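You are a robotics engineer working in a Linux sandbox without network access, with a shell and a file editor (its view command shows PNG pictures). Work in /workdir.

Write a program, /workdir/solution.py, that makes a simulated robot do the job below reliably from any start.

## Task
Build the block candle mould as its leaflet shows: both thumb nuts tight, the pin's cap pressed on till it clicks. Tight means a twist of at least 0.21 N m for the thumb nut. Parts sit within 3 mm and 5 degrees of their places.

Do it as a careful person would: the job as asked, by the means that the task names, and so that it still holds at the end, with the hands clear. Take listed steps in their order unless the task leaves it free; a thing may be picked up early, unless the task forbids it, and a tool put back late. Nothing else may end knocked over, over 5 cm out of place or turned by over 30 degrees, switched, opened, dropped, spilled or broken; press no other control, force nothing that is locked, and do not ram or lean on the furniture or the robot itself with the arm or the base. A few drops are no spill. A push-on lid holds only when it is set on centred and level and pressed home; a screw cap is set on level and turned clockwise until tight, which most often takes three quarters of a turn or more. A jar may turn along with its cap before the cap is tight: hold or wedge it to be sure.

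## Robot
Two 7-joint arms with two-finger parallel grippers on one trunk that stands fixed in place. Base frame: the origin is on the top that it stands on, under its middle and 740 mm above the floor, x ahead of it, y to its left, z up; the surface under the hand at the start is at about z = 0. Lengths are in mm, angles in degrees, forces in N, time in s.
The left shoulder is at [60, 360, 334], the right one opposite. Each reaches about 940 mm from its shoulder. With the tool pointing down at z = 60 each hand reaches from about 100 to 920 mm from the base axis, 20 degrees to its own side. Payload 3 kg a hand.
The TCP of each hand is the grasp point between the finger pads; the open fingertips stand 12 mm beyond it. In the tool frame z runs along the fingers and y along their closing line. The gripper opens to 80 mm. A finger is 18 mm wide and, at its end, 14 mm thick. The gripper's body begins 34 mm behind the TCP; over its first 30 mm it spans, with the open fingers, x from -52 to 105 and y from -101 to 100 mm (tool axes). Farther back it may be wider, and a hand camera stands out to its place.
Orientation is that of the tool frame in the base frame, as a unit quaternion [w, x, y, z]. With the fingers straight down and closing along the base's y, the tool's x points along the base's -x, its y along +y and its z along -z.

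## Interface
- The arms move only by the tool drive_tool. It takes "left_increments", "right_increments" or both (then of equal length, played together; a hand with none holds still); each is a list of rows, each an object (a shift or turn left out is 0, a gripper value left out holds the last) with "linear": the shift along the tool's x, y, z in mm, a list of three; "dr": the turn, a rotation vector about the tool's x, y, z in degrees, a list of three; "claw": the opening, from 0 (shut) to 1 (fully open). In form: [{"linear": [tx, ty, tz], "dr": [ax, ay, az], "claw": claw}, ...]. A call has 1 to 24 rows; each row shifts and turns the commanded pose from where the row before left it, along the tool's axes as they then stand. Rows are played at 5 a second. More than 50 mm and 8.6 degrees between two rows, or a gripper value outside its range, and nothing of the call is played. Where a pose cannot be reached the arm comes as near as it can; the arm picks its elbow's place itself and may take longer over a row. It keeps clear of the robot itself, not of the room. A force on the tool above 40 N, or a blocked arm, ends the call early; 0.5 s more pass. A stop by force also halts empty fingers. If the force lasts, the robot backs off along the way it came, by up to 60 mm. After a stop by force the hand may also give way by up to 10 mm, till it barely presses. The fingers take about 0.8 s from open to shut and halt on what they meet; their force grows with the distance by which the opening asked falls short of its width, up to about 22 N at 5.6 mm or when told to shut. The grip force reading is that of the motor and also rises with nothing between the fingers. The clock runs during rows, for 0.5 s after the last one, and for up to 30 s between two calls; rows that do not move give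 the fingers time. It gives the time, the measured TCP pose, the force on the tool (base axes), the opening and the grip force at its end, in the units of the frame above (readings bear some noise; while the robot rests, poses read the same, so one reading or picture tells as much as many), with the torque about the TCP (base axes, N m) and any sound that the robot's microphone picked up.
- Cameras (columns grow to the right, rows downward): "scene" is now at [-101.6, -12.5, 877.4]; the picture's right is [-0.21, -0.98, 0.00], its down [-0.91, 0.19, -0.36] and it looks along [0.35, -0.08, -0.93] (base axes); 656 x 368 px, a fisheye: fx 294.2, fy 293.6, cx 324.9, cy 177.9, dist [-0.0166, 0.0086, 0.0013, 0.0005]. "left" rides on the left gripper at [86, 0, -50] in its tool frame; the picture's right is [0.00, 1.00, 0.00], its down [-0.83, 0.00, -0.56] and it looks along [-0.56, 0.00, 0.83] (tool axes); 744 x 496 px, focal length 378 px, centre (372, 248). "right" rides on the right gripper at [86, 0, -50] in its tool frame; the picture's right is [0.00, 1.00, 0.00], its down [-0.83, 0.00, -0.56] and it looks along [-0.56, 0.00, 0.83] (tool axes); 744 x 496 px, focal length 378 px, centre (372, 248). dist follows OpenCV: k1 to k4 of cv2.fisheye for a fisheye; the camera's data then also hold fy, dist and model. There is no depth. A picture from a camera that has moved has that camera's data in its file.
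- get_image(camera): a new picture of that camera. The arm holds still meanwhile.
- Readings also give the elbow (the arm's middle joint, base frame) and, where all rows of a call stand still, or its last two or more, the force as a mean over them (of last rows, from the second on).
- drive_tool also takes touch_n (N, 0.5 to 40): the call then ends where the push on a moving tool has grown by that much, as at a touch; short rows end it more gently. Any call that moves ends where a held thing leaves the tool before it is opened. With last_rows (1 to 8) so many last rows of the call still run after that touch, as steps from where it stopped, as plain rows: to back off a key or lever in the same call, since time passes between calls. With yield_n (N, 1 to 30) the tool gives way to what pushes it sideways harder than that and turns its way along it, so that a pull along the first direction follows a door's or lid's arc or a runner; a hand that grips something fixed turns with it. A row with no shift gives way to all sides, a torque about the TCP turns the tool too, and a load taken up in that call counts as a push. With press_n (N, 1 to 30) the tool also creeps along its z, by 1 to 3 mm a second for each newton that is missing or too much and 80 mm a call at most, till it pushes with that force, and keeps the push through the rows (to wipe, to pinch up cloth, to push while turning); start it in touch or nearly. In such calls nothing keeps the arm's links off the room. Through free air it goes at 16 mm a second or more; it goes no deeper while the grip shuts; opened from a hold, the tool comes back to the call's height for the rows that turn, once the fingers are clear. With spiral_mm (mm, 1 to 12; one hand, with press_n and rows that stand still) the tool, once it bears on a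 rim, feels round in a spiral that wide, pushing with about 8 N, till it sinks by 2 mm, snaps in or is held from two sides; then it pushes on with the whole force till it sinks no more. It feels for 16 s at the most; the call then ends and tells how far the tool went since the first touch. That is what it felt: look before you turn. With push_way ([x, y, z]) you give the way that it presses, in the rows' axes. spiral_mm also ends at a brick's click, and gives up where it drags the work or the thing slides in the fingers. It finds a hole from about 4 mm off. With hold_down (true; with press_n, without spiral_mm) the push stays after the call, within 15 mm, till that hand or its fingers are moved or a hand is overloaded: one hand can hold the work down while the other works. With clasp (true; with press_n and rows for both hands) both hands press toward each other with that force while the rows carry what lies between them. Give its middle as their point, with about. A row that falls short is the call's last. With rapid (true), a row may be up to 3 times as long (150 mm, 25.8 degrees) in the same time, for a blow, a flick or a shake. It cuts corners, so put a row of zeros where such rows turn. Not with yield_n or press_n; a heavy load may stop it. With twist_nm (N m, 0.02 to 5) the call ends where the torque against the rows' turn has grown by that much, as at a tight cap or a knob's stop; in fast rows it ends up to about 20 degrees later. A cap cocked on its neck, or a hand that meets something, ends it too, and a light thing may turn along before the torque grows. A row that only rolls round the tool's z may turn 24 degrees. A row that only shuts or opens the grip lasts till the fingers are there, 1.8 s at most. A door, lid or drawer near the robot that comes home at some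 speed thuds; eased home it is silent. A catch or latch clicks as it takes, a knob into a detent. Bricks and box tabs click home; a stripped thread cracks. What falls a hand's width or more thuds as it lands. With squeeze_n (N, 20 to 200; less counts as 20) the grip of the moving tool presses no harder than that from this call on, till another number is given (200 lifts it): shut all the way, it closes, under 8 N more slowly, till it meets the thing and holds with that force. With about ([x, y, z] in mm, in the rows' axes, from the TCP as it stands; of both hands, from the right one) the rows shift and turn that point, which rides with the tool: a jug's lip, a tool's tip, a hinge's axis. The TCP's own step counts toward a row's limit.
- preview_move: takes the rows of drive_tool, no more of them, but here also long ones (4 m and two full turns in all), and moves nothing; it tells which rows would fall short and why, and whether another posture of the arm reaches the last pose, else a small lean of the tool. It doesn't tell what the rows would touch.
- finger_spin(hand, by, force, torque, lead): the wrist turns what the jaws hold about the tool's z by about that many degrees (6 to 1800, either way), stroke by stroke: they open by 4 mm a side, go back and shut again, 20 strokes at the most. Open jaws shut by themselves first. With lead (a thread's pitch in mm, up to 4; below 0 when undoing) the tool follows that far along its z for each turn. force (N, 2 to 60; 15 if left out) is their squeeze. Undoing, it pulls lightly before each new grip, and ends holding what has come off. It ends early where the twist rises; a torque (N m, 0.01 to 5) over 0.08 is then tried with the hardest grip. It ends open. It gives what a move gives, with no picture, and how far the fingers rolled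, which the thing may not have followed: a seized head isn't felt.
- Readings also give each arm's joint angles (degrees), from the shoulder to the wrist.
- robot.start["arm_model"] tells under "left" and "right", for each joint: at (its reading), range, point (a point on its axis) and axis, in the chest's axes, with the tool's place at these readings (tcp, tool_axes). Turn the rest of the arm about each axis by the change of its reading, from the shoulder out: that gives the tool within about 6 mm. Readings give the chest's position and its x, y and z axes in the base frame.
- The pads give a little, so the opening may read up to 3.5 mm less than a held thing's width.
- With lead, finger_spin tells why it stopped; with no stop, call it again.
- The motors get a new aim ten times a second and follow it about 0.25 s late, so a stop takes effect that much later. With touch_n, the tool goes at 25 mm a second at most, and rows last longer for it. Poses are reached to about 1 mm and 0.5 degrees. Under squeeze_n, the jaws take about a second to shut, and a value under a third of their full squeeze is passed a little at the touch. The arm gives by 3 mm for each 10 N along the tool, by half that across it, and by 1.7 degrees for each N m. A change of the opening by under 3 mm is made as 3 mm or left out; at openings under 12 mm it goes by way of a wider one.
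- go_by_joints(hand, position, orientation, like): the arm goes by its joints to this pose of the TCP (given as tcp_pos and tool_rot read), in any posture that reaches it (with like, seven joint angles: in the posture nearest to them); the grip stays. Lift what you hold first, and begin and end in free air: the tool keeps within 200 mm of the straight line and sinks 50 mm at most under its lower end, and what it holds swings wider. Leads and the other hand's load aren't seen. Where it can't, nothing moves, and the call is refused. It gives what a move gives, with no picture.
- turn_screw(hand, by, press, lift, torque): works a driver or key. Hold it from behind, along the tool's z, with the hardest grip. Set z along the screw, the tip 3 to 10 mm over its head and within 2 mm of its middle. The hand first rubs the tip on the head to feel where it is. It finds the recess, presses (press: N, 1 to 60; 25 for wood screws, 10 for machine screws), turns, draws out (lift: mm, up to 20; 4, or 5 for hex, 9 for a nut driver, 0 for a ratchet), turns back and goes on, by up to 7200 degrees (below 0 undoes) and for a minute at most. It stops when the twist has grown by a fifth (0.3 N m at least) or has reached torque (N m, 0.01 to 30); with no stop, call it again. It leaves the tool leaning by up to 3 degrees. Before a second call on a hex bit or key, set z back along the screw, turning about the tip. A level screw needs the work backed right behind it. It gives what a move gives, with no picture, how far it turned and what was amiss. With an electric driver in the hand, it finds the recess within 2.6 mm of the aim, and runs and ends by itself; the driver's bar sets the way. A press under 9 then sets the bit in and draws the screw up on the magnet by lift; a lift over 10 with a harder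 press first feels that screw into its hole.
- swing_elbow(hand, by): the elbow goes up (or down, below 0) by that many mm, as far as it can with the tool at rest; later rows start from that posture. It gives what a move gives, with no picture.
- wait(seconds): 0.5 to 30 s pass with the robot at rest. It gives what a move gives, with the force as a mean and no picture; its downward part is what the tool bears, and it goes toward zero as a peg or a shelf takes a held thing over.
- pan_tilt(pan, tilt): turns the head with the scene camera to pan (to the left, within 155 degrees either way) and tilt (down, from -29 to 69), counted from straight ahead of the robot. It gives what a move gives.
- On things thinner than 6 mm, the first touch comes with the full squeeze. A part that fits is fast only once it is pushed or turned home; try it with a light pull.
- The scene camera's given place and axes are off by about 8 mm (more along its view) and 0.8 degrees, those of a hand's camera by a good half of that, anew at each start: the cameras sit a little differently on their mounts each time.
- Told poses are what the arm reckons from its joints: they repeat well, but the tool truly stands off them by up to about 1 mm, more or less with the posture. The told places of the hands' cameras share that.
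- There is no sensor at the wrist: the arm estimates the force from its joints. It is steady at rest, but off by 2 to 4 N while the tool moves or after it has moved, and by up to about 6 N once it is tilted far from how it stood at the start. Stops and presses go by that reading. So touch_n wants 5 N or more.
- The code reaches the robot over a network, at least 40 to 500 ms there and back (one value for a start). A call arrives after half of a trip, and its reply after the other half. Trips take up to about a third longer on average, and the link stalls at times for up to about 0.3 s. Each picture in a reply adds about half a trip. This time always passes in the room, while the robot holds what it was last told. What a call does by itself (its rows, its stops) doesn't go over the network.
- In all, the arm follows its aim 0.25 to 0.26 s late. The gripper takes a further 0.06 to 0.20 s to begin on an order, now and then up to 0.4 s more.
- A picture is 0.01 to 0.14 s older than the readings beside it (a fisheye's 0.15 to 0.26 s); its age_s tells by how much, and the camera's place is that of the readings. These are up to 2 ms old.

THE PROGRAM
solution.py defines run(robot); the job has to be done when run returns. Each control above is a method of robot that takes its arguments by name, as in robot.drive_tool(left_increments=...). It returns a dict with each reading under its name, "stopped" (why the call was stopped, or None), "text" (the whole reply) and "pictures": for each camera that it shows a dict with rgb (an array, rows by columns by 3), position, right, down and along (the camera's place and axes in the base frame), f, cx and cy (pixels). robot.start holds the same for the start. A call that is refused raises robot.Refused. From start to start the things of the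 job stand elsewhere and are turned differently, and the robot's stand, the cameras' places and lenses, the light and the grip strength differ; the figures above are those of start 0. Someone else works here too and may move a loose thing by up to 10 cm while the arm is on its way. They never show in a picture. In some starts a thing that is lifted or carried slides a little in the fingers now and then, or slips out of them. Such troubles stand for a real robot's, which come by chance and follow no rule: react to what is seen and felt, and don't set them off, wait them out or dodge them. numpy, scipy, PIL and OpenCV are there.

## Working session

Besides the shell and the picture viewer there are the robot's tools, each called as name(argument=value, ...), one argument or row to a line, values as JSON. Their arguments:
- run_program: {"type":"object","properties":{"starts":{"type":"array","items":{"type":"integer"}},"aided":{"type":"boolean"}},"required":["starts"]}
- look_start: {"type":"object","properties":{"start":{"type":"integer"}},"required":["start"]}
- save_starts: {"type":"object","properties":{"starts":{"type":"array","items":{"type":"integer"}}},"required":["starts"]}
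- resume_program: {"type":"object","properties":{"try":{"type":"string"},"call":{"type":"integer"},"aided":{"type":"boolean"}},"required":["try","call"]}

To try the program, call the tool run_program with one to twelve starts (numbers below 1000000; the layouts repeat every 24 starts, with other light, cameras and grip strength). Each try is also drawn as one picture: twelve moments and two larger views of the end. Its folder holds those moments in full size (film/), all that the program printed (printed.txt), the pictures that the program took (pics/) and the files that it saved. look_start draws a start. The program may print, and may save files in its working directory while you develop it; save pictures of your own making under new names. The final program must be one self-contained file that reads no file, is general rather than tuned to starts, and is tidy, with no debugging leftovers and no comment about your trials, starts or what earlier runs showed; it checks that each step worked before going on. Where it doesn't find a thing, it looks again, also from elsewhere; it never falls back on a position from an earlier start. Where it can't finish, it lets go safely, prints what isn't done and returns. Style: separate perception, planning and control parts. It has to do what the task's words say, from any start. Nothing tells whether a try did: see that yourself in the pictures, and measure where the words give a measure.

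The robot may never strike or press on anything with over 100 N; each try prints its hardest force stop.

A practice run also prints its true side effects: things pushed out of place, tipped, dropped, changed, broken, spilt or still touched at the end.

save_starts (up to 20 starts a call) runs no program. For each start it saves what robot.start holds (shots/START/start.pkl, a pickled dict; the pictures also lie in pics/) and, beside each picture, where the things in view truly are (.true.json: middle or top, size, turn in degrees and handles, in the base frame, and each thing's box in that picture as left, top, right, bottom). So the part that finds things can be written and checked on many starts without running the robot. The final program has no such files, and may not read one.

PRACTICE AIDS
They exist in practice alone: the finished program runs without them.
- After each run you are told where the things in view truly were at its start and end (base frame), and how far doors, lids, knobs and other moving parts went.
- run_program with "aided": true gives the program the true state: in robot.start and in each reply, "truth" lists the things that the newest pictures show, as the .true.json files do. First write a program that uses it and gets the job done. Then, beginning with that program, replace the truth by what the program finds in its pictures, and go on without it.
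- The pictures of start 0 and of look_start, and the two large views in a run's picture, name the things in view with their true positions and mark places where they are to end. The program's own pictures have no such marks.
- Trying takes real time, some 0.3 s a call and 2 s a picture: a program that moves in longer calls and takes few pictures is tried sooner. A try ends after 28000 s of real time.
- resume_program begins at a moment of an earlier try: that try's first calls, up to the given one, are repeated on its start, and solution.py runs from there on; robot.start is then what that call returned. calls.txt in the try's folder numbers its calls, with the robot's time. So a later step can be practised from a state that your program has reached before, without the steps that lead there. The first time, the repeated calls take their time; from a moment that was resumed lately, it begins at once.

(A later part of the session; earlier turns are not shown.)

```bash
cd /workdir; cat src/40_arm_model.py src/50_planner.py
```

```text
# ================================================================================================
# Planning
# ================================================================================================

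class ArmModel:
    """Kinematics and rough bulk of one arm. A posture is a row of seven joint readings."""

    # Per joint: the twist and the side step from the joint before, then the step along the axis.
    LINKS = [turn(x=twist) @ shift(aside, 0, along) for twist, aside, along in (
        (0, 0, 0), (-90, 0, 0), (90, 0, 316), (90, 82.5, 0), (-90, -82.5, 384), (90, 0, 0), (90, 88, 207))]
    ZERO = np.array([0, 0, 0, 0, 0, 180, 180.0])
    # Balls (x, y, z, radius) around the pedestal and each link, with the berth that the robot gives itself.
    # The last link is the tool.
    BALLS = (
        ((7, 11, -294, 87), (-76, -5, -287, 85), (5, 4, -227, 94), (61, -15, -330, 59)),
        ((1, -2, -161, 63), (-6, -25, -119, 65), (-11, -30, -25, 60), (0, -68, 0, 64)),
        ((-2, -21, 82, 63), (-4, -41, 47, 68), (1, -102, 23, 63), (3, -160, -2, 61)),
        ((0, 0, -95, 60), (42, 35, -42, 64), (83, 55, 0, 62)),
        ((0, 0, 55, 58), (-40, 35, 30, 58), (-83, 95, 0, 58)),
        ((0, 0, -230, 56), (0, 45, -180, 44), (0, 75, -125, 36), (0, 85, -65, 38), (0, 75, 0, 52)),
        ((-8, 2, 6, 42), (31, 20, 11, 43), (85, 30, 2, 54), (88, -8, 3, 53), (75, 52, -2, 52)),
        ((-12, 4, -142, 43), (18, 5, -145, 46), (-12, 73, -112, 33), (93, 3, -67, 26), (57, -3, -89, 17),
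         (-31, -1, -49, 32), (-21, 2, -83, 40), (2, -72, -98, 39), (14, 91, -83, 18),
         *((0, y, -52, 31) for y in (-82, 82)), *((0, y, z, 28) for y in (-41, 0, 41) for z in (-54, -89)),
         (0, -49, 9, 18), (0, 49, 9, 18)),
    )
    LINK_OF = np.concatenate([[k] * len(balls) for k, balls in enumerate(BALLS)])
    RADII = np.array([ball[3] for balls in BALLS for ball in balls], float)
    MAST = np.array([(-29, -10, 26, 53), (16, 11, 32, 30), (16, -11, 32, 30), (1, 0, 76, 28), (-24, -9, 84, 35),
                     *((-17 - 0.17 * z, 0, 130 + z, 22) for z in range(0, 480, 30)),
                     *((-95, 0, z, 34) for z in range(610, 800, 45)), (-130, 0, 880, 97)], float)

    def __init__(self, told, chest):
        self.shoulder = np.array(told['point'][0]) + chest
        self.limits = np.array(told['range'], float)
        side = np.sign(told['axis'][0][2])
        self.sense = np.array([side, 1, side, -1, side, -1, side])

    @classmethod
    def _link(cls, k, angles):
        spin = np.zeros(np.shape(angles) + (4, 4))
        spin[..., 0, 0] = spin[..., 1, 1] = np.cos(angles)
        spin[..., 1, 0] = np.sin(angles)
        spin[..., 0, 1] = -spin[..., 1, 0]
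        spin[..., 2, 2] = spin[..., 3, 3] = 1
        return cls.LINKS[k] @ spin

    def frames(self, postures):
        """The frames of the pedestal and the seven links, for rows of postures."""
        angles = np.radians(np.atleast_2d(postures) * self.sense + self.ZERO)
        frames = [np.broadcast_to(shift(*self.shoulder), (len(angles), 4, 4))]
        for k in range(7):
            frames.append(frames[-1] @ self._link(k, angles[:, k]))
        return frames

    def balls(self, postures):
        return np.concatenate([(frame @ np.c_[np.array(balls)[:, :3], np.ones(len(balls))].T)[:, :3]
                               for frame, balls in zip(self.frames(postures), self.BALLS)],
                              axis=2).transpose(0, 2, 1)

    def postures(self, pose, spacing=2.5):
        """The postures within the joint limits that reach a pose, for a sweep of the last joint."""
        last = np.radians(np.arange(*self.limits[6], spacing) * self.sense[6] + self.ZERO[6])
        wrist = pose @ inverse(self._link(6, last))
        seen = (inverse(wrist) @ np.r_[self.shoulder, 1])[:, :3]
        upper, lower = np.hypot(316, 82.5), np.hypot(384, 82.5)
        with np.errstate(invalid='ignore', divide='ignore'):
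            bend = np.arccos(((seen ** 2).sum(1) - upper ** 2 - lower ** 2) / (2 * upper * lower))
            elbow = -bend - np.arctan2(82.5, 316) - np.arctan2(82.5, 384)
            along = inverse(self._link(3, np.nan_to_num(elbow)) @ self._link(4, 0.0)) @ [0, 0, -316, 1]
            roll = np.arcsin(seen[:, 2] / along[:, 0])
        found = []
        for fifth in (roll, np.pi - roll):
            sixth = (np.arctan2(along[:, 2], along[:, 0] * np.cos(fifth))
                     - np.arctan2(seen[:, 1], seen[:, 0]))
            forearm = self._link(3, elbow) @ self._link(4, fifth) @ self._link(5, sixth)
            ball = wrist[:, :3, :3] @ forearm[:, :3, :3].transpose(0, 2, 1)
            for sign in (1, -1):
                found.append(np.c_[np.arctan2(sign * ball[:, 1, 2], sign * ball[:, 0, 2]),
                                   sign * np.arccos(np.clip(ball[:, 2, 2], -1, 1)),
                                   np.arctan2(sign * ball[:, 2, 1], -sign * ball[:, 2, 0]),
                                   elbow, fifth, sixth, last])
        middle = self.limits.mean(axis=1)
        found = (np.degrees(np.concatenate(found)) - self.ZERO) * self.sense
        found = (found - middle + 180) % 360 - 180 + middle
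        return found[self.slack(found).min(axis=1) >= 0]

    def jacobians(self, postures):
        """The tool's poses, and how they move with each joint: mm per radian, and radians times 200."""
        frames = np.stack(self.frames(postures)[1:], axis=1)
        axes = frames[..., :3, 2] * self.sense[:, None]
        moves = np.cross(axes, frames[:, -1:, :3, 3] - frames[..., :3, 3])
        return frames[:, -1], np.concatenate([moves, 200 * axes], axis=2).transpose(0, 2, 1)

    def follow(self, postures, poses):
        """The postures that lead through close poses with the least motion; not a number where none does."""
        chain = []
        for pose in poses:
            for _ in range(2):
                now, jacobians = self.jacobians(np.nan_to_num(postures))
                spin = pose[:3, :3] @ now[:, :3, :3].transpose(0, 2, 1)
                error = np.c_[pose[:3, 3] - now[:, :3, 3], 100 * (spin - spin.transpose(0, 2, 1))[:, [2, 0, 1], [1, 2, 0]]]
                across = jacobians.transpose(0, 2, 1)
                change = across @ np.linalg.solve(jacobians @ across + np.eye(6), error[..., None])
                postures = postures + np.degrees(change[..., 0])
            postures = np.where(np.abs(error).max(axis=1, keepdims=True) < 5, postures, np.nan)
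            chain.append(postures)
        return np.array(chain)

    def slack(self, postures):
        """How far each joint is from its nearer limit."""
        return np.minimum(postures - self.limits[:, 0], self.limits[:, 1] - postures)

    @staticmethod
    def _gap(centres, radii, others, other_radii):
        spans = np.linalg.norm(centres[:, :, None] - others[:, None], axis=-1)
        return (spans - radii[:, None] - other_radii).min(axis=(1, 2))

    def own_gap(self, balls):
        """The least gap between the far links and the arm's own near links or the mast."""
        far, near = np.arange(len(self.RADII)) >= np.argmax(self.LINK_OF == 5) + 2, self.LINK_OF <= 2
        moving = self.LINK_OF >= 3
        return np.minimum(self._gap(balls[:, far], self.RADII[far], balls[:, near], self.RADII[near]),
                          self._gap(balls[:, moving], self.RADII[moving], self.MAST[None, :, :3], self.MAST[:, 3]))

    def gap_to_arm(self, balls, other):
        return self._gap(balls, self.RADII, other, self.RADII)


class Clutter:
    """Points on the skins of the things that an arm has to keep clear of."""

    def __init__(self, things, others):
        self.points = np.concatenate([[(0, 0, -999)], others,
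                                      *(carry(thing.pose, thing.kind.shape.skin) for thing in things)])
        self.tree = cKDTree(self.points[::3])

    def distance(self, points):
        return np.minimum(self.tree.query(points, distance_upper_bound=150)[0], 150)

    def near(self, pose, reach):
        """The points within a level reach of a pose."""
        return self.points[np.linalg.norm(self.points[:, :2] - pose[:2, 3], axis=1) < reach]


class Scene:
    """What the program knows of the things on the table. A part in a hand is not among them."""

    def __init__(self):
        self.things, self.table = [], None
        self.strangers = np.zeros((0, 3))  # points on things that are no part of the job

    def all_of(self, kind):
        return [thing for thing in self.things if thing.kind is kind]

    def blockers(self, *without):
        return [(thing.pose, thing.kind.shape.solids) for thing in self.things if thing not in without]

    def clutter(self, without=None, filled=()):
        """The clutter without one thing, as it will be once some more seats are filled."""
        coming = [Thing(seat.kind, seat.pose) for seat in filled]
        return Clutter([thing for thing in self.things if thing is not without] + coming, self.strangers)

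    def free_slots(self, kind):
        slots = [slot for rack in self.all_of(RACK) for slot in rack_slots(rack) if slot.kind is kind]
        return [slot for slot in slots if all(apart(slot.pose, thing.pose) > 10 for thing in self.things)]


@dataclass(eq=False)
class Route:
    """A way between a gate high over the table and a pose for work, from which it rises straight up."""
    side: str
    gate: np.ndarray
    above: np.ndarray
    lifted: np.ndarray
    work: np.ndarray
    posture: np.ndarray  # at the gate
    cost: float


@dataclass(eq=False)
class Move:
    """How one arm takes a part to a seat."""
    thing: Thing
    hold: Hold
    fetch: Route
    seat: Seat
    twin: np.ndarray
    drop: float
    bring: Route
    cost: float


GATE_HEIGHT = 330.0
ROOM = box((-400, 720), (-1000, 560), (12, 1400))  # the arms stay within this
PARKED = {'left': np.array([0, -54, 0, 132, 0, 102, 0.0]), 'right': np.array([-18, -42, -28, 126, -20, 95, -12.0])}
ARM_COSTS = {'right': 0.0, 'left': 2.0}
STROKE = 60.0  # how far a nut is turned in one grip
# How a route may bow on its way up: a climb with a step and a tilt toward a bearing, which is 0 away from the
# shoulder, and then the height of its gate.
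BOWS = [(40, *bow, GATE_HEIGHT) for bow in ((0, 0, 0), (45, 0, 0), (0, 15, 0), (90, 0, 0), (-45, 0, 0),
                                            (40, 15, 70), (40, 15, -70), (-90, 0, 0), (0, -15, 0))]
BOWS += [(130, 100, 0, 0, GATE_HEIGHT), (170, 116, -36, -11, 190), (125, 160, -35, 0, 190)]


def gap_to_solids(points, pose, solids):
    """The least distance from some points to each of some boxes at a pose, up to 10 mm."""
    local = (points - pose[:3, 3]) @ pose[:3, :3]
    near = ((local > solids[:, 0].min(axis=0) - 10) & (local < solids[:, 1].max(axis=0) + 10)).all(axis=1)
    return box_distance(local[near], solids).min(axis=0, initial=10)


def hand_is_clear(points, poses, opening):
    solids = hand_solids(opening)
    needed = np.where(np.arange(len(solids)) < 6, 0.8, 4.0)
    for pose in poses:
        lowest = pose[2, 3] + (solids * pose[2, :3]).min(axis=1).sum(axis=1)
        if (lowest < needed).any() or (
                gap_to_solids(points[points[:, 2] > lowest.min() - 5], pose, solids) < needed).any():
            return False
    return True


def opening_for(hold, taking):
    return min(80.0, max(hold.width + (16 if taking else 8), 13))


def stroke_poses(axis, start, angle=STROKE):
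    """The poses of a tool that turns a nut clockwise about an upright axis."""
    pivot = shift(*axis[:3, 3])
    return [pivot @ turn(z=-turned) @ inverse(pivot) @ start for turned in np.linspace(0, angle, int(abs(angle) / 7.6) + 2)]


class Planner:
    """Chooses the arm, the hold and the arm's postures for each move of a part."""

    def __init__(self, scene, models):
        self.scene, self.models = scene, models
        self.refused = []  # the routes that the robot said it can't follow
        self.other_arm = {side: models[other].balls(PARKED[other]) for side, other in itertools.permutations(models)}

    def gaps(self, side, postures, clutter):
        """For each posture, the arm's gaps to its own body, to the other arm and to the room's things."""
        model = self.models[side]
        balls = model.balls(postures)
        links = (model.LINK_OF >= 3) & (model.LINK_OF <= 6)
        room = np.minimum(-box_distance(balls[:, links], [ROOM])[..., 0], clutter.distance(balls[:, links]))
        return np.c_[model.own_gap(balls), model.gap_to_arm(balls, self.other_arm[side]),
                     (room - model.RADII[links]).min(axis=1)]

    def strain(self, side, postures, clutter):
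        """How awkward each posture is; infinite where the arm is at a limit or too near anything."""
        model, strain = self.models[side], np.full(len(postures), np.inf)
        usable = np.nan_to_num(model.slack(postures).min(axis=1)) >= 1.5
        if usable.any():
            postures = postures[usable]
            agility = np.linalg.svd(model.jacobians(postures)[1], compute_uv=False)[:, -1]
            gaps = self.gaps(side, postures, clutter)
            margins = np.c_[model.slack(postures) / 15, (agility - 15) / 50, (gaps + 2) / [42, 48, 27]]
            costs = 4 * (np.clip(1 - margins, 0, 1) ** 2).sum(axis=1) + np.clip(6 - gaps, 0, 8).sum(axis=1) / 2
            costs += np.abs(postures[:, [2, 4]]).sum(axis=1) / 300
            strain[usable] = np.where(margins.min(axis=1) > 0, costs, np.inf)
        return strain

    def stances(self, side, pose, clutter):
        """The usable postures for a pose, easiest first, and their strains."""
        postures = self.models[side].postures(pose)
        strain = self.strain(side, postures, clutter)
        order = np.argsort(strain)[:np.isfinite(strain).sum()]
        return postures[order], strain[order]

    def trace(self, side, starts, poses, clutter):
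        """Follows poses from several postures. Gives the last postures and the cost of each way."""
        model = self.models[side]
        chain = model.follow(starts, poses)
        worst = self.strain(side, chain[::-2].reshape(-1, 7), clutter).reshape(-1, len(starts)).max(axis=0)
        cramped = np.nan_to_num(model.slack(chain)).min(axis=(0, 2)) < 8
        return chain[-1], 0.3 * worst + 2.5 * cramped

    def sweep_is_clear(self, side, start, end, clutter, load):
        """Whether the arm and its load stay in free air while the joints turn evenly."""
        model = self.models[side]
        postures = np.linspace(start, end, int(np.abs(end - start).max() / 4) + 2)
        hand, tools = model.LINK_OF == 7, model.frames(postures)[-1]
        gaps = [*self.gaps(side, postures, clutter).T,
                (clutter.distance(model.balls(postures)[:, hand]) - model.RADII[hand]).min(axis=1),
                tools[:, 2, 3] - GATE_HEIGHT + 60]
        if load is not None:
            gaps.append(clutter.distance([carry(tool, load) for tool in tools]).min(axis=1))
        return all(gap.min() >= min(12, gap[0], gap[-1]) - 1 for gap in gaps)

    def way(self, side, start, end, load=None):
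        """Postures that lead from one posture in free air to another. The load is a held part's points."""
        clutter = self.scene.clutter()
        if self.sweep_is_clear(side, start, end, clutter, load):
            return [end]
        chance = np.random.default_rng(0)
        for spread in (20, 35, 55):
            vias = start + chance.uniform(0.2, 0.8, (1500, 1)) * (end - start) + chance.normal(0, spread, (1500, 7))
            tools = self.models[side].frames(vias)[-1]
            vias = vias[(tools[:, 2, 3] > GATE_HEIGHT) & (tools[:, 2, 2] < -0.4)]
            vias = vias[self.strain(side, vias, clutter) < 5]
            vias = sorted(vias, key=lambda via: np.linalg.norm(via - start) + np.linalg.norm(via - end))[:30]
            firsts = [via for via in vias if self.sweep_is_clear(side, start, via, clutter, load)]
            lasts = [via for via in vias if self.sweep_is_clear(side, via, end, clutter, load)]
            for first, last in sorted(itertools.product(firsts, lasts), key=lambda pair: pair[0] is not pair[1]):
                if self.sweep_is_clear(side, first, last, clutter, load):
                    return [first, end] if first is last else [first, last, end]
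        return None

    def route(self, side, kind, hold, work, rise, opening, clutter, limit=np.inf, stroke=()):
        """The easiest route by which a hand gets to a part and away again, with it or without, or None.

        The stroke is a row of poses that the hand has to go through from the pose for work.
        """
        model, near = self.models[side], clutter.near(work, 300)
        if not hand_is_clear(near, [work, *stroke], opening):
            return None
        starts, strain = self.stances(side, work, clutter)
        lifted = between(work, shift(z=rise) @ work, 12)
        if not len(starts) or strain[0] > limit or not hand_is_clear(near, lifted, opening):
            return None
        some = np.unique((np.linspace(0, 1, 26) ** 1.5 * (len(starts) - 1)).astype(int))
        strain = strain[some] + (2 * self.trace(side, starts[some], stroke, clutter)[1] if stroke else 0)
        starts = model.follow(starts[some], lifted[::-2][::-1])[-1]
        usable = np.isfinite(strain + self.strain(side, starts, clutter))
        starts, strain, best = starts[usable], strain[usable], None
        with_part = np.r_[near, carry(work @ inverse(hold.pose), kind.shape.skin)]
        outward = np.degrees(np.arctan2(*(work[:2, 3] - model.shoulder[:2])[::-1]))
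        for climb, step, tilt, bearing, height in BOWS if usable.any() else ():
            pivot = upright(*lifted[-1][:3, 3], outward + bearing)
            above = pivot @ shift(step, 0, climb) @ turn(y=tilt) @ inverse(pivot) @ lifted[-1]
            gate = shift(z=max(height - above[2, 3], 1)) @ above
            way = between(lifted[-1], above, 15) + between(above, gate, 30)
            if hand_is_clear(with_part, way, opening) and all(
                    gap_to_solids(near, pose @ inverse(hold.pose), kind.shape.solids).min() > 3 for pose in way):
                ends, costs = self.trace(side, starts, way, clutter)
                costs += strain + abs(step) / 150 + abs(tilt) / 25 + 2 * (height < GATE_HEIGHT) + self.doubt(side, work, ends)
                if costs.min() < (np.inf if best is None else best.cost):
                    best = Route(side, gate, above, lifted[-1], work, ends[costs.argmin()], costs.min())
                if costs.min() < strain.min() + 1:
                    break
        return best

    def doubt(self, side, work, postures):
        """What it costs more to try a route like some that were refused."""
        costs = np.zeros(len(postures))
        for route in self.refused:
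            if route.side == side and apart(route.work, work) < 20 and tilt_of(inverse(route.work) @ work) < 10:
                same = (np.abs(postures - route.posture).max(axis=1) < 20) & is_near(route.work, work, 3, 3)
                costs += np.where(same, np.inf, 1.2)
        return costs

    def direct(self, thing, seats, grip=None, filled=(), routes=None):
        """The easiest move of a part to one of the seats in one hold, or None.

        With a grip, the part is in that hand already. The move is made once some more seats are filled.
        Routes that were planned before in the same scene can be handed in.
        """
        clutter, kind, best = self.scene.clutter(thing, filled), thing.kind, None
        routes = {} if routes is None else routes

        def route(side, hold, work, rise, opening, limit):
            key = side, rise, opening, *work.round(2).ravel()
            if key not in routes:
                routes[key] = self.route(side, kind, hold, work, rise, opening, clutter, limit)
            return routes[key]

        options = [(grip.side, grip.hold)] if grip else itertools.product(ARM_COSTS, kind.holds)
        for side, hold in sorted(options, key=lambda option: ARM_COSTS[option[0]] + option[1].cost):
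            spent = ARM_COSTS[side] + hold.cost
            limit = np.inf if best is None else best.cost - spent - 0.8
            if limit < 0:
                break
            ends, fetch = list(self.ends(seats, hold, clutter)), None
            if ends and not grip:
                rise = 6 if hold.rough else 25
                fetch = route(side, hold, thing.pose @ hold.pose, rise, opening_for(hold, True), 2 * limit)
                if fetch is None:
                    continue
                spent += 0.5 * fetch.cost
            for seat, twin, drop, work in ends:
                bring = route(side, hold, work, seat.depth - drop + 16, opening_for(hold, False), limit)
                cost = np.inf if bring is None else spent + bring.cost + drop / 25
                if cost < (np.inf if best is None else best.cost):
                    best = Move(thing, hold, fetch, seat, twin, drop, bring, cost)
        return best

    @staticmethod
    def ends(seats, hold, clutter):
        """The ways in which the hand has room to set a part on a seat: with the least drop for each twin."""
        for seat in seats:
            near = clutter.near(seat.pose, 300)
            for twin in () if hold.rough and seat.on else seat.kind.twins:
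                for drop in seat.drops:
                    work = shift(z=drop) @ seat.pose @ twin @ hold.pose
                    if hand_is_clear(near, [work], opening_for(hold, False)):
                        yield seat, twin, drop, work
                        break

    def free_spots(self, thing, filled=()):
        """Where a part can be set down: in the rack, or on bare table where the arms have most room."""
        if thing.kind in RACKED:
            return self.scene.free_slots(thing.kind)
        clutter = self.scene.clutter(thing, filled)
        radius = np.linalg.norm(thing.kind.shape.corners[:, :2], axis=1).max()
        spots = lattice(20, 180, 500, 0) + [320, -200, 0]
        spots = spots[(self.scene.table.room(spots) > radius + 8) & (clutter.distance(spots) > radius + 15)]
        reach = np.linalg.norm(spots[:, :2] - self.models['right'].shoulder[:2], axis=1)
        merit = (clutter.distance(spots + [0, 0, 90]) + np.minimum(clutter.distance(spots), 70)
                 - np.maximum(np.abs(reach - 440) - 130, 0))
        chosen = []
        for spot in spots[np.argsort(-merit)]:
            if len(chosen) < 8 and all(np.linalg.norm(spot - other) > 60 for other in chosen):
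                chosen.append(spot)
        return [Seat(thing.kind, upright(*spot, yaw), 0) for spot in chosen
                for yaw in np.arange(0, thing.kind.period or 1, 45)]

    def relay(self, thing, seats, grip=None, filled=()):
        """A move that sets a part down where a direct move can take it to one of the seats, or None."""
        best, found, routes = None, dict(vars(thing)), {}
        for spot in self.free_spots(thing, filled):
            thing.put(spot.pose)
            second = self.direct(thing, seats, None, filled)
            vars(thing).update(found)
            first = second and self.direct(thing, [spot], grip, (), routes)
            if first:
                first.cost += second.cost + 3
                if best is None or first.cost < best.cost:
                    best = first
                if second.cost < 6:
                    break
        return best

    def move(self, things, seats, grip=None):
        """The next move toward having one of some parts on one of some seats, or None."""
        moves = [self.direct(thing, seats, grip) for thing in things]
        if not any(move and move.cost < 12 for move in moves):
            moves += [self.relay(thing, seats, grip) for thing in things]
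        return min(filter(None, moves), key=lambda move: move.cost, default=None)

    def access(self, part, place, choices, motion=lambda work: ()):
        """The easiest of some holds for work on a part that stays on its ground, and the route to it.

        The motion gives the poses that the hand has to go through from its pose for work.
        """
        clutter, best, least = self.scene.clutter(part), None, np.inf
        for side, hold in itertools.product(ARM_COSTS, choices):
            spent, work = ARM_COSTS[side] + hold.cost, place @ hold.pose
            if not hold.rough and spent < least:
                route = self.route(side, part.kind, hold, work, 30, opening_for(hold, False), clutter,
                                   least - spent, motion(work))
                if route and spent + route.cost < least:
                    best, least = (hold, route), spent + route.cost
        if best is None:
            raise Trouble(f'neither arm has room to work on the {part.kind.name}')
        return best

    def elbow_room(self, base):
        """A short shift away from the robot for a base that stands too near a shoulder, or None."""
        columns = np.array([ArmModel.MAST[0, :2], *(model.shoulder[:2] for model in self.models.values())])
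        clutter, skin = self.scene.clutter(base), carry(base.pose, BASE.shape.skin)

        def distances(step):
            return np.linalg.norm(base.pose[:2, 3] + step[:2] - columns, axis=1)

        if distances(np.zeros(2))[1:].min() > 280:
            return None
        best, most = None, 0
        for step in lattice(10, 80, 80, 0):
            gap = clutter.distance(skin[::3] + np.outer(np.linspace(0.25, 1, 4), step)[:, None]).min(axis=1)
            gain = min(distances(step)[1:].min(), 350) - distances(0 * step)[1:].min()
            merit = gain + min(distances(step)[0], 280) + min(gap[-1], 40) - np.linalg.norm(step) / 4
            if gain > 15 and gap[-1] > 12 and gap.min() > 8 and merit > most:
                best, most = step, merit
        return best
```

```bash
cd /workdir; cat src/60_control.py src/70_lookout.py
```

```text
# ================================================================================================
# Control
# ================================================================================================

class Refusal(Trouble):
    """The robot would not carry out a motion; nothing has moved."""


class Link:
    """The connection to the robot. It keeps the latest readings and counts the clicks that were heard."""

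    def __init__(self, robot):
        self.robot, self.readings, self.clicks = robot, robot.start, 0

    def call(self, name, **arguments):
        try:
            reply = getattr(self.robot, name)(**arguments)
        except self.robot.Refused as refusal:
            raise Refusal(f'{name} was refused: {refusal}') from None
        if 'clock' in reply:
            self.readings = reply
        sounds = ' '.join(line for line in reply['text'].splitlines() if line.startswith('heard'))
        self.clicks += 'snap' in sounds or 'click' in sounds
        return reply


def camera_pose(picture):
    pose = shift(*picture['position'])
    pose[:3, :3] = Rotation.from_matrix(np.c_[picture['right'], picture['down'], picture['along']]).as_matrix()
    return pose


def tool_pose(readings, side):
    pose = shift(*readings[f'{side}_tcp_pos'])
    pose[:3, :3] = Rotation.from_quat(np.roll(readings[f'{side}_tool_rot'], -1)).as_matrix()
    return pose


def rows_through(poses):
    """The rows that take the tool from the first pose through the others."""
    steps = [as_step(inverse(start) @ end) for start, end in zip(poses, poses[1:])]
    return [{'linear': step[:3].tolist(), 'dr': step[3:].tolist()} for step in steps]


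def claw(opening):
    return {'claw': float(np.clip(opening / 80, 0, 1))}


class Arm:
    """One arm with its gripper and its camera."""

    def __init__(self, link, side, model, told_mount):
        self.link, self.side, self.model = link, side, model
        self.told_mount, self.mount, self.calibrated = told_mount, told_mount, False
        self.grip = None

    def reading(self, name):
        return np.array(self.link.readings[f'{self.side}_{name}'], float)

    @property
    def tool(self):
        return tool_pose(self.link.readings, self.side)

    @property
    def opening(self):
        return float(self.reading('gripper_width'))

    def look(self):
        """A new picture. The tool's turn is taken from the camera's axes, which are told more finely."""
        picture = self.link.call('get_image', camera=self.side)['pictures'][self.side]
        tool = camera_pose(picture) @ inverse(self.told_mount)
        tool[:3, 3] = self.reading('tcp_pos')
        view = View(picture, tool, self.mount, self.opening)
        return view if self.grip is None else self.grip.watch(view)

    def play(self, rows, **options):
        return self.link.call('drive_tool', **{f'{self.side}_increments': rows}, **options)

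    def drive(self, poses, **options):
        """Moves the tool through poses, one to a row. Gives why it was stopped, or None."""
        rows = rows_through([self.tool, *poses])
        for first in range(0, len(rows), 24):
            stopped = self.play(rows[first:first + 24], **options)['stopped']
            if stopped:
                return stopped
        return None

    def can_reach(self, poses):
        rows = rows_through([self.tool, *poses])
        return 'fall short' not in self.link.call('preview_move', **{f'{self.side}_increments': rows})['text']

    def glide(self, goal, pace=12.0, **options):
        """Moves the tool in a straight line through free air and lets it come to rest."""
        for _ in range(2):
            stopped = self.drive([*between(self.tool, goal, pace, 5), goal], **options)
            if stopped:
                raise Trouble(f'the {self.side} hand was stopped: {stopped}')
            if is_near(self.tool, goal, 2, 1.5):
                return
        if not is_near(self.tool, goal, 4, 2.5):
            raise Trouble(f'the {self.side} hand fell short of its aim')

    def approach(self, pose, points, within=0.35):
        """Comes down onto a pose, anew till some points of the tool's frame are plumb over their aims.

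        The joints stick on short steps, so each correction is made on a way up and down again.
        """
        for _ in range(6):
            miss = np.linalg.norm((carry(self.tool, points) - carry(pose, points))[:, :2], axis=1).max()
            if miss <= within:
                break
            aim = self.tool @ nudge((1 if miss > 1 else 0.7) * as_step(inverse(self.tool) @ pose))
            self.drive([shift(z=height) @ aim for height in (3, 6, 4, 2, 0)])

    def lower(self, depth, pace=2.0, **options):
        """Moves the aim straight down, or up for a depth below 0. Gives why it was stopped, or None."""
        return self.drive(between(self.tool, shift(z=-depth) @ self.tool, pace), **options)

    def sink(self, height, pace=2.0, **options):
        """Moves straight down to a height and eases off if it is held up. Gives how far above that it is."""
        stopped = self.lower(self.tool[2, 3] - height, pace, **options)
        short = self.tool[2, 3] - height
        if short > 1.5 and not stopped:
            self.lower(1 - short)
        return short

    def feel(self, reach, force):
        """Presses down and feels round in a spiral for a hole."""
        self.play([{}] * 2, press_n=force, spiral_mm=reach, push_way=(-self.tool[2, :3]).tolist())

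    def press(self, height, force):
        """Presses down in short steps, no lower than a height, till something clicks, and eases off."""
        clicks, idle, aim = self.link.clicks, self.reading('wrist_force')[2], self.tool[2, 3]
        while self.link.clicks == clicks and self.reading('wrist_force')[2] - idle < force and aim > height - 25:
            aim -= 1.2
            if self.lower(1.2):
                return
            if self.tool[2, 3] < height:
                break
        self.lower(min(aim - self.tool[2, 3], 0), 4)

    def swing(self, posture):
        pose = self.model.frames(posture)[-1][0]
        quaternion = np.roll(Rotation.from_matrix(pose[:3, :3]).as_quat(), 1)
        reply = self.link.call('go_by_joints', hand=self.side, position=pose[:3, 3].tolist(),
                               orientation=quaternion.tolist(), like=posture.tolist())
        if reply['stopped']:
            raise Trouble(f'the {self.side} arm was stopped: {reply["stopped"]}')

    def open(self, opening):
        self.play([claw(opening), {}])

    def shut(self):
        self.open(0)


class Wrench:
    """Turns a nut clockwise with the hardest grip, stroke by stroke, from the pose that the hand has."""

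    def __init__(self, arm, axis, opening):
        self.arm, self.axis, self.start, self.opening = arm, axis, arm.tool, opening

    def stroke(self, **options):
        """Grips, turns, lets go and turns back. Gives whether a twist ended the turn."""
        arm, poses = self.arm, stroke_poses(self.axis, self.start)
        poses = [shift(z=-down) @ pose for down, pose in zip(np.linspace(0, 0.7, len(poses)), poses)]
        if not is_near(arm.tool, self.start, 1.8, 2):
            arm.glide(self.start)
        stopped = arm.play([claw(0), *rows_through(poses)], **options)['stopped']
        width, push = arm.opening, np.linalg.norm(arm.reading('wrist_force'))
        log('  stroke', options, stopped, width, round(push), round(yaw_of(self.start @ inverse(arm.tool))))
        if stopped:
            poses = [*stroke_poses(self.axis, self.start, yaw_of(self.start @ inverse(arm.tool)))[:-1], arm.tool]
        arm.play([claw(self.opening), *rows_through(poses[::-1])])
        if push > 22 or abs(width - 26.5) > 3:
            raise Trouble(f'the grip on a nut was {width:.0f} mm wide and pushed with {push:.0f} N')
        return bool(stopped)

    def tighten(self, gap, twist):
        """Runs the nut down through a gap and draws it on till the fingers slip. Gives whether it took the twist."""
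        for _ in range(int((gap - 0.6) / LEAD * 360 / STROKE)):
            self.stroke()
        felt = []
        while len(felt) < 20 and sum(felt[-4:]) < 3:
            felt.append(self.stroke(twist_nm=twist))
        for _ in range(3):
            self.stroke()
        return sum(felt[-4:]) >= 3


class Pilot:
    """Takes the arms through free air and along routes. One arm works while the other is parked."""

    def __init__(self, arms, planner):
        self.arms, self.planner, self.working, self.route = arms, planner, arms['right'], None

    def begin(self):
        for arm in self.arms.values():
            arm.glide(shift(-60, 0, max(400 - arm.tool[2, 3], 0)) @ arm.tool, pace=30)
        self.arms['left'].swing(PARKED['left'])

    def park(self):
        self.travel(self.working, PARKED[self.working.side])

    def travel(self, arm, posture):
        if self.working is not arm:
            self.park()
            self.working = arm
        start = arm.reading('joint angles')
        load = arm.grip and carry(arm.grip.pose, arm.grip.thing.kind.shape.skin[::5])
        way = self.planner.way(arm.side, start, posture, load)
        if way is None:
            raise Refusal(f'there is no free way for the {arm.side} arm')
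        for end in way:
            for stage in np.linspace(start, end, int(np.abs(end - start)[:6].max() / 70) + 2)[1:]:
                self.swing(arm, start, stage)
                start = stage

    def swing(self, arm, start, end, splits=2):
        """A swing by the joints. One that the robot refuses is made in halves."""
        try:
            arm.swing(end)
        except Refusal:
            if not splits:
                raise
            self.swing(arm, start, (start + end) / 2, splits - 1)
            self.swing(arm, (start + end) / 2, end, splits - 1)

    def enter(self, route, stroke=()):
        """Goes to a route's gate and has the robot check the way down from there and up again."""
        arm, way = self.arms[route.side], [route.above, route.lifted, route.work, *stroke]
        try:
            self.travel(arm, route.posture)
            arm.play([{}])
            if not arm.can_reach([*way, *way[-2::-1], route.gate]):
                raise Refusal(f'the {arm.side} arm would fall short on its way down')
        except Refusal:
            self.planner.refused.append(route)
            raise
        self.route = route

    def leave(self, until='gate'):
        """Goes straight up and then back along the route that was entered, if any."""
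        arm, route = self.working, self.route
        if route is not None:
            rise = route.lifted[2, 3] - arm.tool[2, 3]
            if rise > 2:
                arm.glide(shift(z=rise) @ arm.tool, pace=6)
            if arm.tool[2, 3] < route.above[2, 3] - 5:
                arm.glide(route.above)
            if until == 'gate':
                arm.glide(route.gate, pace=20)
                self.route = None


# Points on the table for pictures from above, each with the yaw of the hand; the later rounds look from elsewhere.
OVERVIEWS = (((350, -430, 0), (350, -60, 0)), ((270, -560, -40), (260, -150, 30)), ((300, -330, 25), (380, -620, 0)))
LOOSE = ((BASE, 1), (RACK, 1), (FRAME, 1), (BAR, 1), (PAD, 1), (NUT, 2), (CAP, 1))
UNCALIBRATED = (7, 7, 5, 1, 1, 2)  # how far off a camera may show a thing before its place on the hand is known


def slacks(thing):
    """How far off its place a thing may seem to stand if it was left alone, and how far if it was nudged."""
    yaw = np.degrees(0.3 / np.linalg.norm(thing.kind.shape.corners[:, :2], axis=1).max()) if thing.kind.period else 0.01
    if thing.on is None:
        return np.array([1, 1, 0.8, 0.05, 0.05, yaw]), np.array([4, 4, 1.2, 0.1, 0.1, 10 * yaw])
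    lean = 1.5 if thing.kind is PIN else 0.4
    return np.array([0.6, 0.6, 0.4, lean, lean, yaw]), np.array([1.5, 1.5, 2.5, 3, 3, 3 * yaw])


class Lookout:
    """Takes pictures and keeps the scene up to date."""

    def __init__(self, scene, planner, pilot):
        self.scene, self.planner, self.pilot = scene, planner, pilot

    def look_at(self, arm, target, distance, yaw, pitch):
        """A picture of a point from so far away, or None where the arm can't go there."""
        pose = shift(*target) @ turn(z=yaw) @ FINGERS_DOWN @ turn(y=pitch)
        pose = pose @ shift(*-carry(arm.told_mount, [0, 0, distance]))
        postures, strain = self.planner.stances(arm.side, pose, self.scene.clutter())
        if not len(postures) or strain[0] > 4:
            return None
        try:
            self.pilot.travel(arm, postures[0])
        except Refusal:
            return None
        arm.play([{}])
        return arm.look()

    def overview(self, places):
        views = [self.look_at(self.pilot.arms['right'], (x, y, 0), 600, yaw, 34) for x, y, yaw in places]
        return list(filter(None, views))

    def calibrate(self, arm, thing):
        """Finds where the arm's camera truly sits, from pictures of a large thing from many sides."""
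        facing = np.degrees(np.arctan2(*(thing.pose[:2, 3] - arm.model.shoulder[:2])[::-1]))
        shape, blockers, views, poses = thing.kind.shape, self.scene.blockers(thing), [], []
        for yaw, pitch in ((0, 34), (0, 8), (70, 12), (70, 34), (140, 30), (-70, 34), (-70, 12), (-120, 30), (0, 55)):
            view = self.look_at(arm, carry(thing.pose, [0, 0, 20]), 400, facing + yaw, pitch)
            if view:
                seen = track([view], shape, thing.pose, UNCALIBRATED, blockers)
                if seen.support > 0.6:
                    views.append(view)
                    poses.append(seen.pose)
        if len(views) < 4:
            raise Trouble(f'the {arm.side} camera has too few clear pictures of the {thing.kind.name}')
        arm.mount, miss = true_mount(views, shape, poses, blockers)
        log('calibrated', arm.side, len(views), round(miss, 2), as_step(inverse(arm.told_mount) @ arm.mount).round(2))
        arm.calibrated = True
        for view in views:
            view.mount = arm.mount
        pose = track(views, shape, thing.pose, UNCALIBRATED, blockers).pose
        log('  at', as_step(pose).round(2))
        thing.put(levelled(pose, 0))

    def survey(self):
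        """Calibrates the right camera and finds all the things of the job."""
        arm, views = self.pilot.arms['right'], []
        for places in OVERVIEWS:
            views += self.overview(places)
            if not arm.calibrated:
                seen = best_of(seen for view in views for seen in Table([view]).find(BASE, ()))
                if seen.support < 0.6:
                    continue
                self.scene.things = [Thing(BASE, seen.pose)]
                self.calibrate(arm, self.scene.things[0])
                for view in views:
                    view.mount = arm.mount
            self.scene.table = Table(views)
            for kind, count in LOOSE:
                for _ in range(count - len(self.scene.all_of(kind))):
                    self.discover(kind)
            if not self.missing():
                self.note_surroundings()
                return
        raise Trouble(f'no picture shows the {" or the ".join(self.missing())}')

    def missing(self):
        return [kind.name for kind, count in LOOSE if len(self.scene.all_of(kind)) < count]

    def search(self, kind, where=None):
        """The pose of a thing that lies on the table and is none of the known things, or None."""
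        others = self.scene.all_of(kind)
        seen = best_of(seen for seen in self.scene.table.find(kind, self.scene.blockers(), where)
                       if all(apart(seen.pose, other.pose) > 20 for other in others))
        log('search', kind.name, as_step(seen.pose).round(1), round(seen.support, 2))
        return levelled(seen.pose, kind.rests[0][2, 3]) if seen.support > 0.45 else None

    def discover(self, kind):
        pose = self.search(kind)
        if pose is not None:
            thing, views = Thing(kind, pose), self.scene.table.views
            self.scene.things.append(thing)
            for slot in rack_slots(thing) if kind is RACK else ():
                rivals = [other for other in rack_slots(thing) if np.allclose(other.place, slot.place)]
                if slot.kind is max(rivals, key=lambda other: paint_merit(views, other.kind, other.pose)[0]).kind:
                    self.scene.things.append(Thing(slot.kind, slot.place, thing))

    def note_surroundings(self):
        """Adds what the arms must keep clear of: the frame's rest, the leaflets and any other things."""
        scene, table = self.scene, self.scene.table
        frame, bar = scene.all_of(FRAME)[0].pose, scene.all_of(BAR)[0].pose
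        side = np.sign(carry(inverse(frame), bar[:3, 3])[1])
        scene.things.append(Thing(REST, upright(*carry(frame, [0, 26 * side, 0])[:2], 0, yaw_of(frame))))
        back = table.covered[table.covered[:, 0] > 430]
        back = back[table.room(back - [18, 0, 0]) > 0]
        for seen in table.find(LEAFLET, scene.blockers(), back, (-102, -78)):
            if len(scene.all_of(LEAFLET)) < 2 and all(apart(seen.pose, other.pose) > 400 for other in scene.all_of(LEAFLET)):
                scene.things.append(Thing(LEAFLET, seen.pose))
                log('leaflet', seen.pose[:3, 3].round(), round(yaw_of(seen.pose)), round(seen.support, 2))
        scene.strangers = table.strangers(scene.clutter())

    def follow(self, views, thing):
        """Corrects a thing's pose by some pictures. Gives whether they show it, or None if it is out of sight."""
        seen, moved = find_again(views, thing.kind.shape, thing.anchor, *slacks(thing), self.scene.blockers(thing))
        if seen.points < 20:
            return None
        if seen.support < (0.55 if thing.on is None else 0.4):
            return False
        if moved:
            log('  MOVED', thing.kind.name, as_step(inverse(thing.anchor) @ seen.pose))
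            sunk = shift(z=thing.anchor[2, 3] - seen.pose[2, 3]) @ seen.pose
            thing.put(sunk if thing.on else levelled(sunk, sunk[2, 3]), thing.on)
        thing.drift = inverse(thing.anchor) @ seen.pose
        return True

    def confirm(self, views, *things):
        """Follows some things, each after what it stands on. The latest picture has to show them, too."""
        for thing in dict.fromkeys(other for thing in things for other in (thing.on, thing) if other):
            if self.follow(views, thing) is False or (len(views) > 1 and not self.shows(views[-1], thing)):
                raise Trouble(f'the {thing.kind.name} is not seen where it should be')

    def shows(self, view, thing):
        seen = fit([view], thing.kind.shape, thing.pose, thing.pose, slacks(thing)[0], self.scene.blockers(thing), (2, 1.5))
        return seen.points < 20 or seen.support > 0.35

    def gauge(self, views, part, place, most):
        """How high a part stands over a place on its stud, from nothing up to the most."""
        seen = track(views, part.kind.shape, shift(z=most / 2) @ place, np.array([0.4, 0.4, most / 3, 0.1, 0.1, 0.01]),
                     self.scene.blockers(part))
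        if seen.support < 0.4:
            raise Trouble(f'the {part.kind.name} is not seen on its stud')
        part.put(seen.pose, part.on)
        log('  gauge', round(seen.pose[2, 3] - place[2, 3], 2))
        return seen.pose[2, 3] - place[2, 3]

    def look_round(self):
        """Looks at the whole table again and finds the things that have been moved."""
        scene, views = self.scene, []
        lost = [thing for thing in scene.things if thing.on is None and thing.kind in dict(LOOSE)]
        for places in OVERVIEWS:
            views += self.overview(places)
            scene.table = Table(views)
            lost = [thing for thing in lost if not self.follow(views, thing)]
            for thing in list(lost):
                known = scene.things
                load = [other for other in known if other.on is thing]
                scene.things = [other for other in known if other not in lost and other.on not in lost]
                pose = self.search_loaded(thing, load) if load else self.search(thing.kind)
                scene.things = known
                if pose is not None:
                    twin = max(thing.kind.twins, key=lambda twin: np.trace(inverse(thing.pose) @ pose @ twin))
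                    print(f'The {thing.kind.name} is now {apart(pose, thing.pose):.0f} mm from where it was.')
                    thing.put(pose @ twin)
                    lost.remove(thing)
            if not lost:
                return
        raise Trouble(f'no picture shows the {lost[0].kind.name} any more')

    def search_loaded(self, thing, load):
        """The pose of a thing that was moved a little way with parts on it, or None."""
        shape = thing.kind.shape.joined([(part.kind.shape, part.place) for part in load])
        seen = self.scene.table.find_near(shape, thing.pose, self.scene.blockers())
        log('search loaded', thing.kind.name, as_step(seen.pose).round(1), round(seen.support, 2))
        return levelled(seen.pose, 0) if seen.support > 0.45 else None
```

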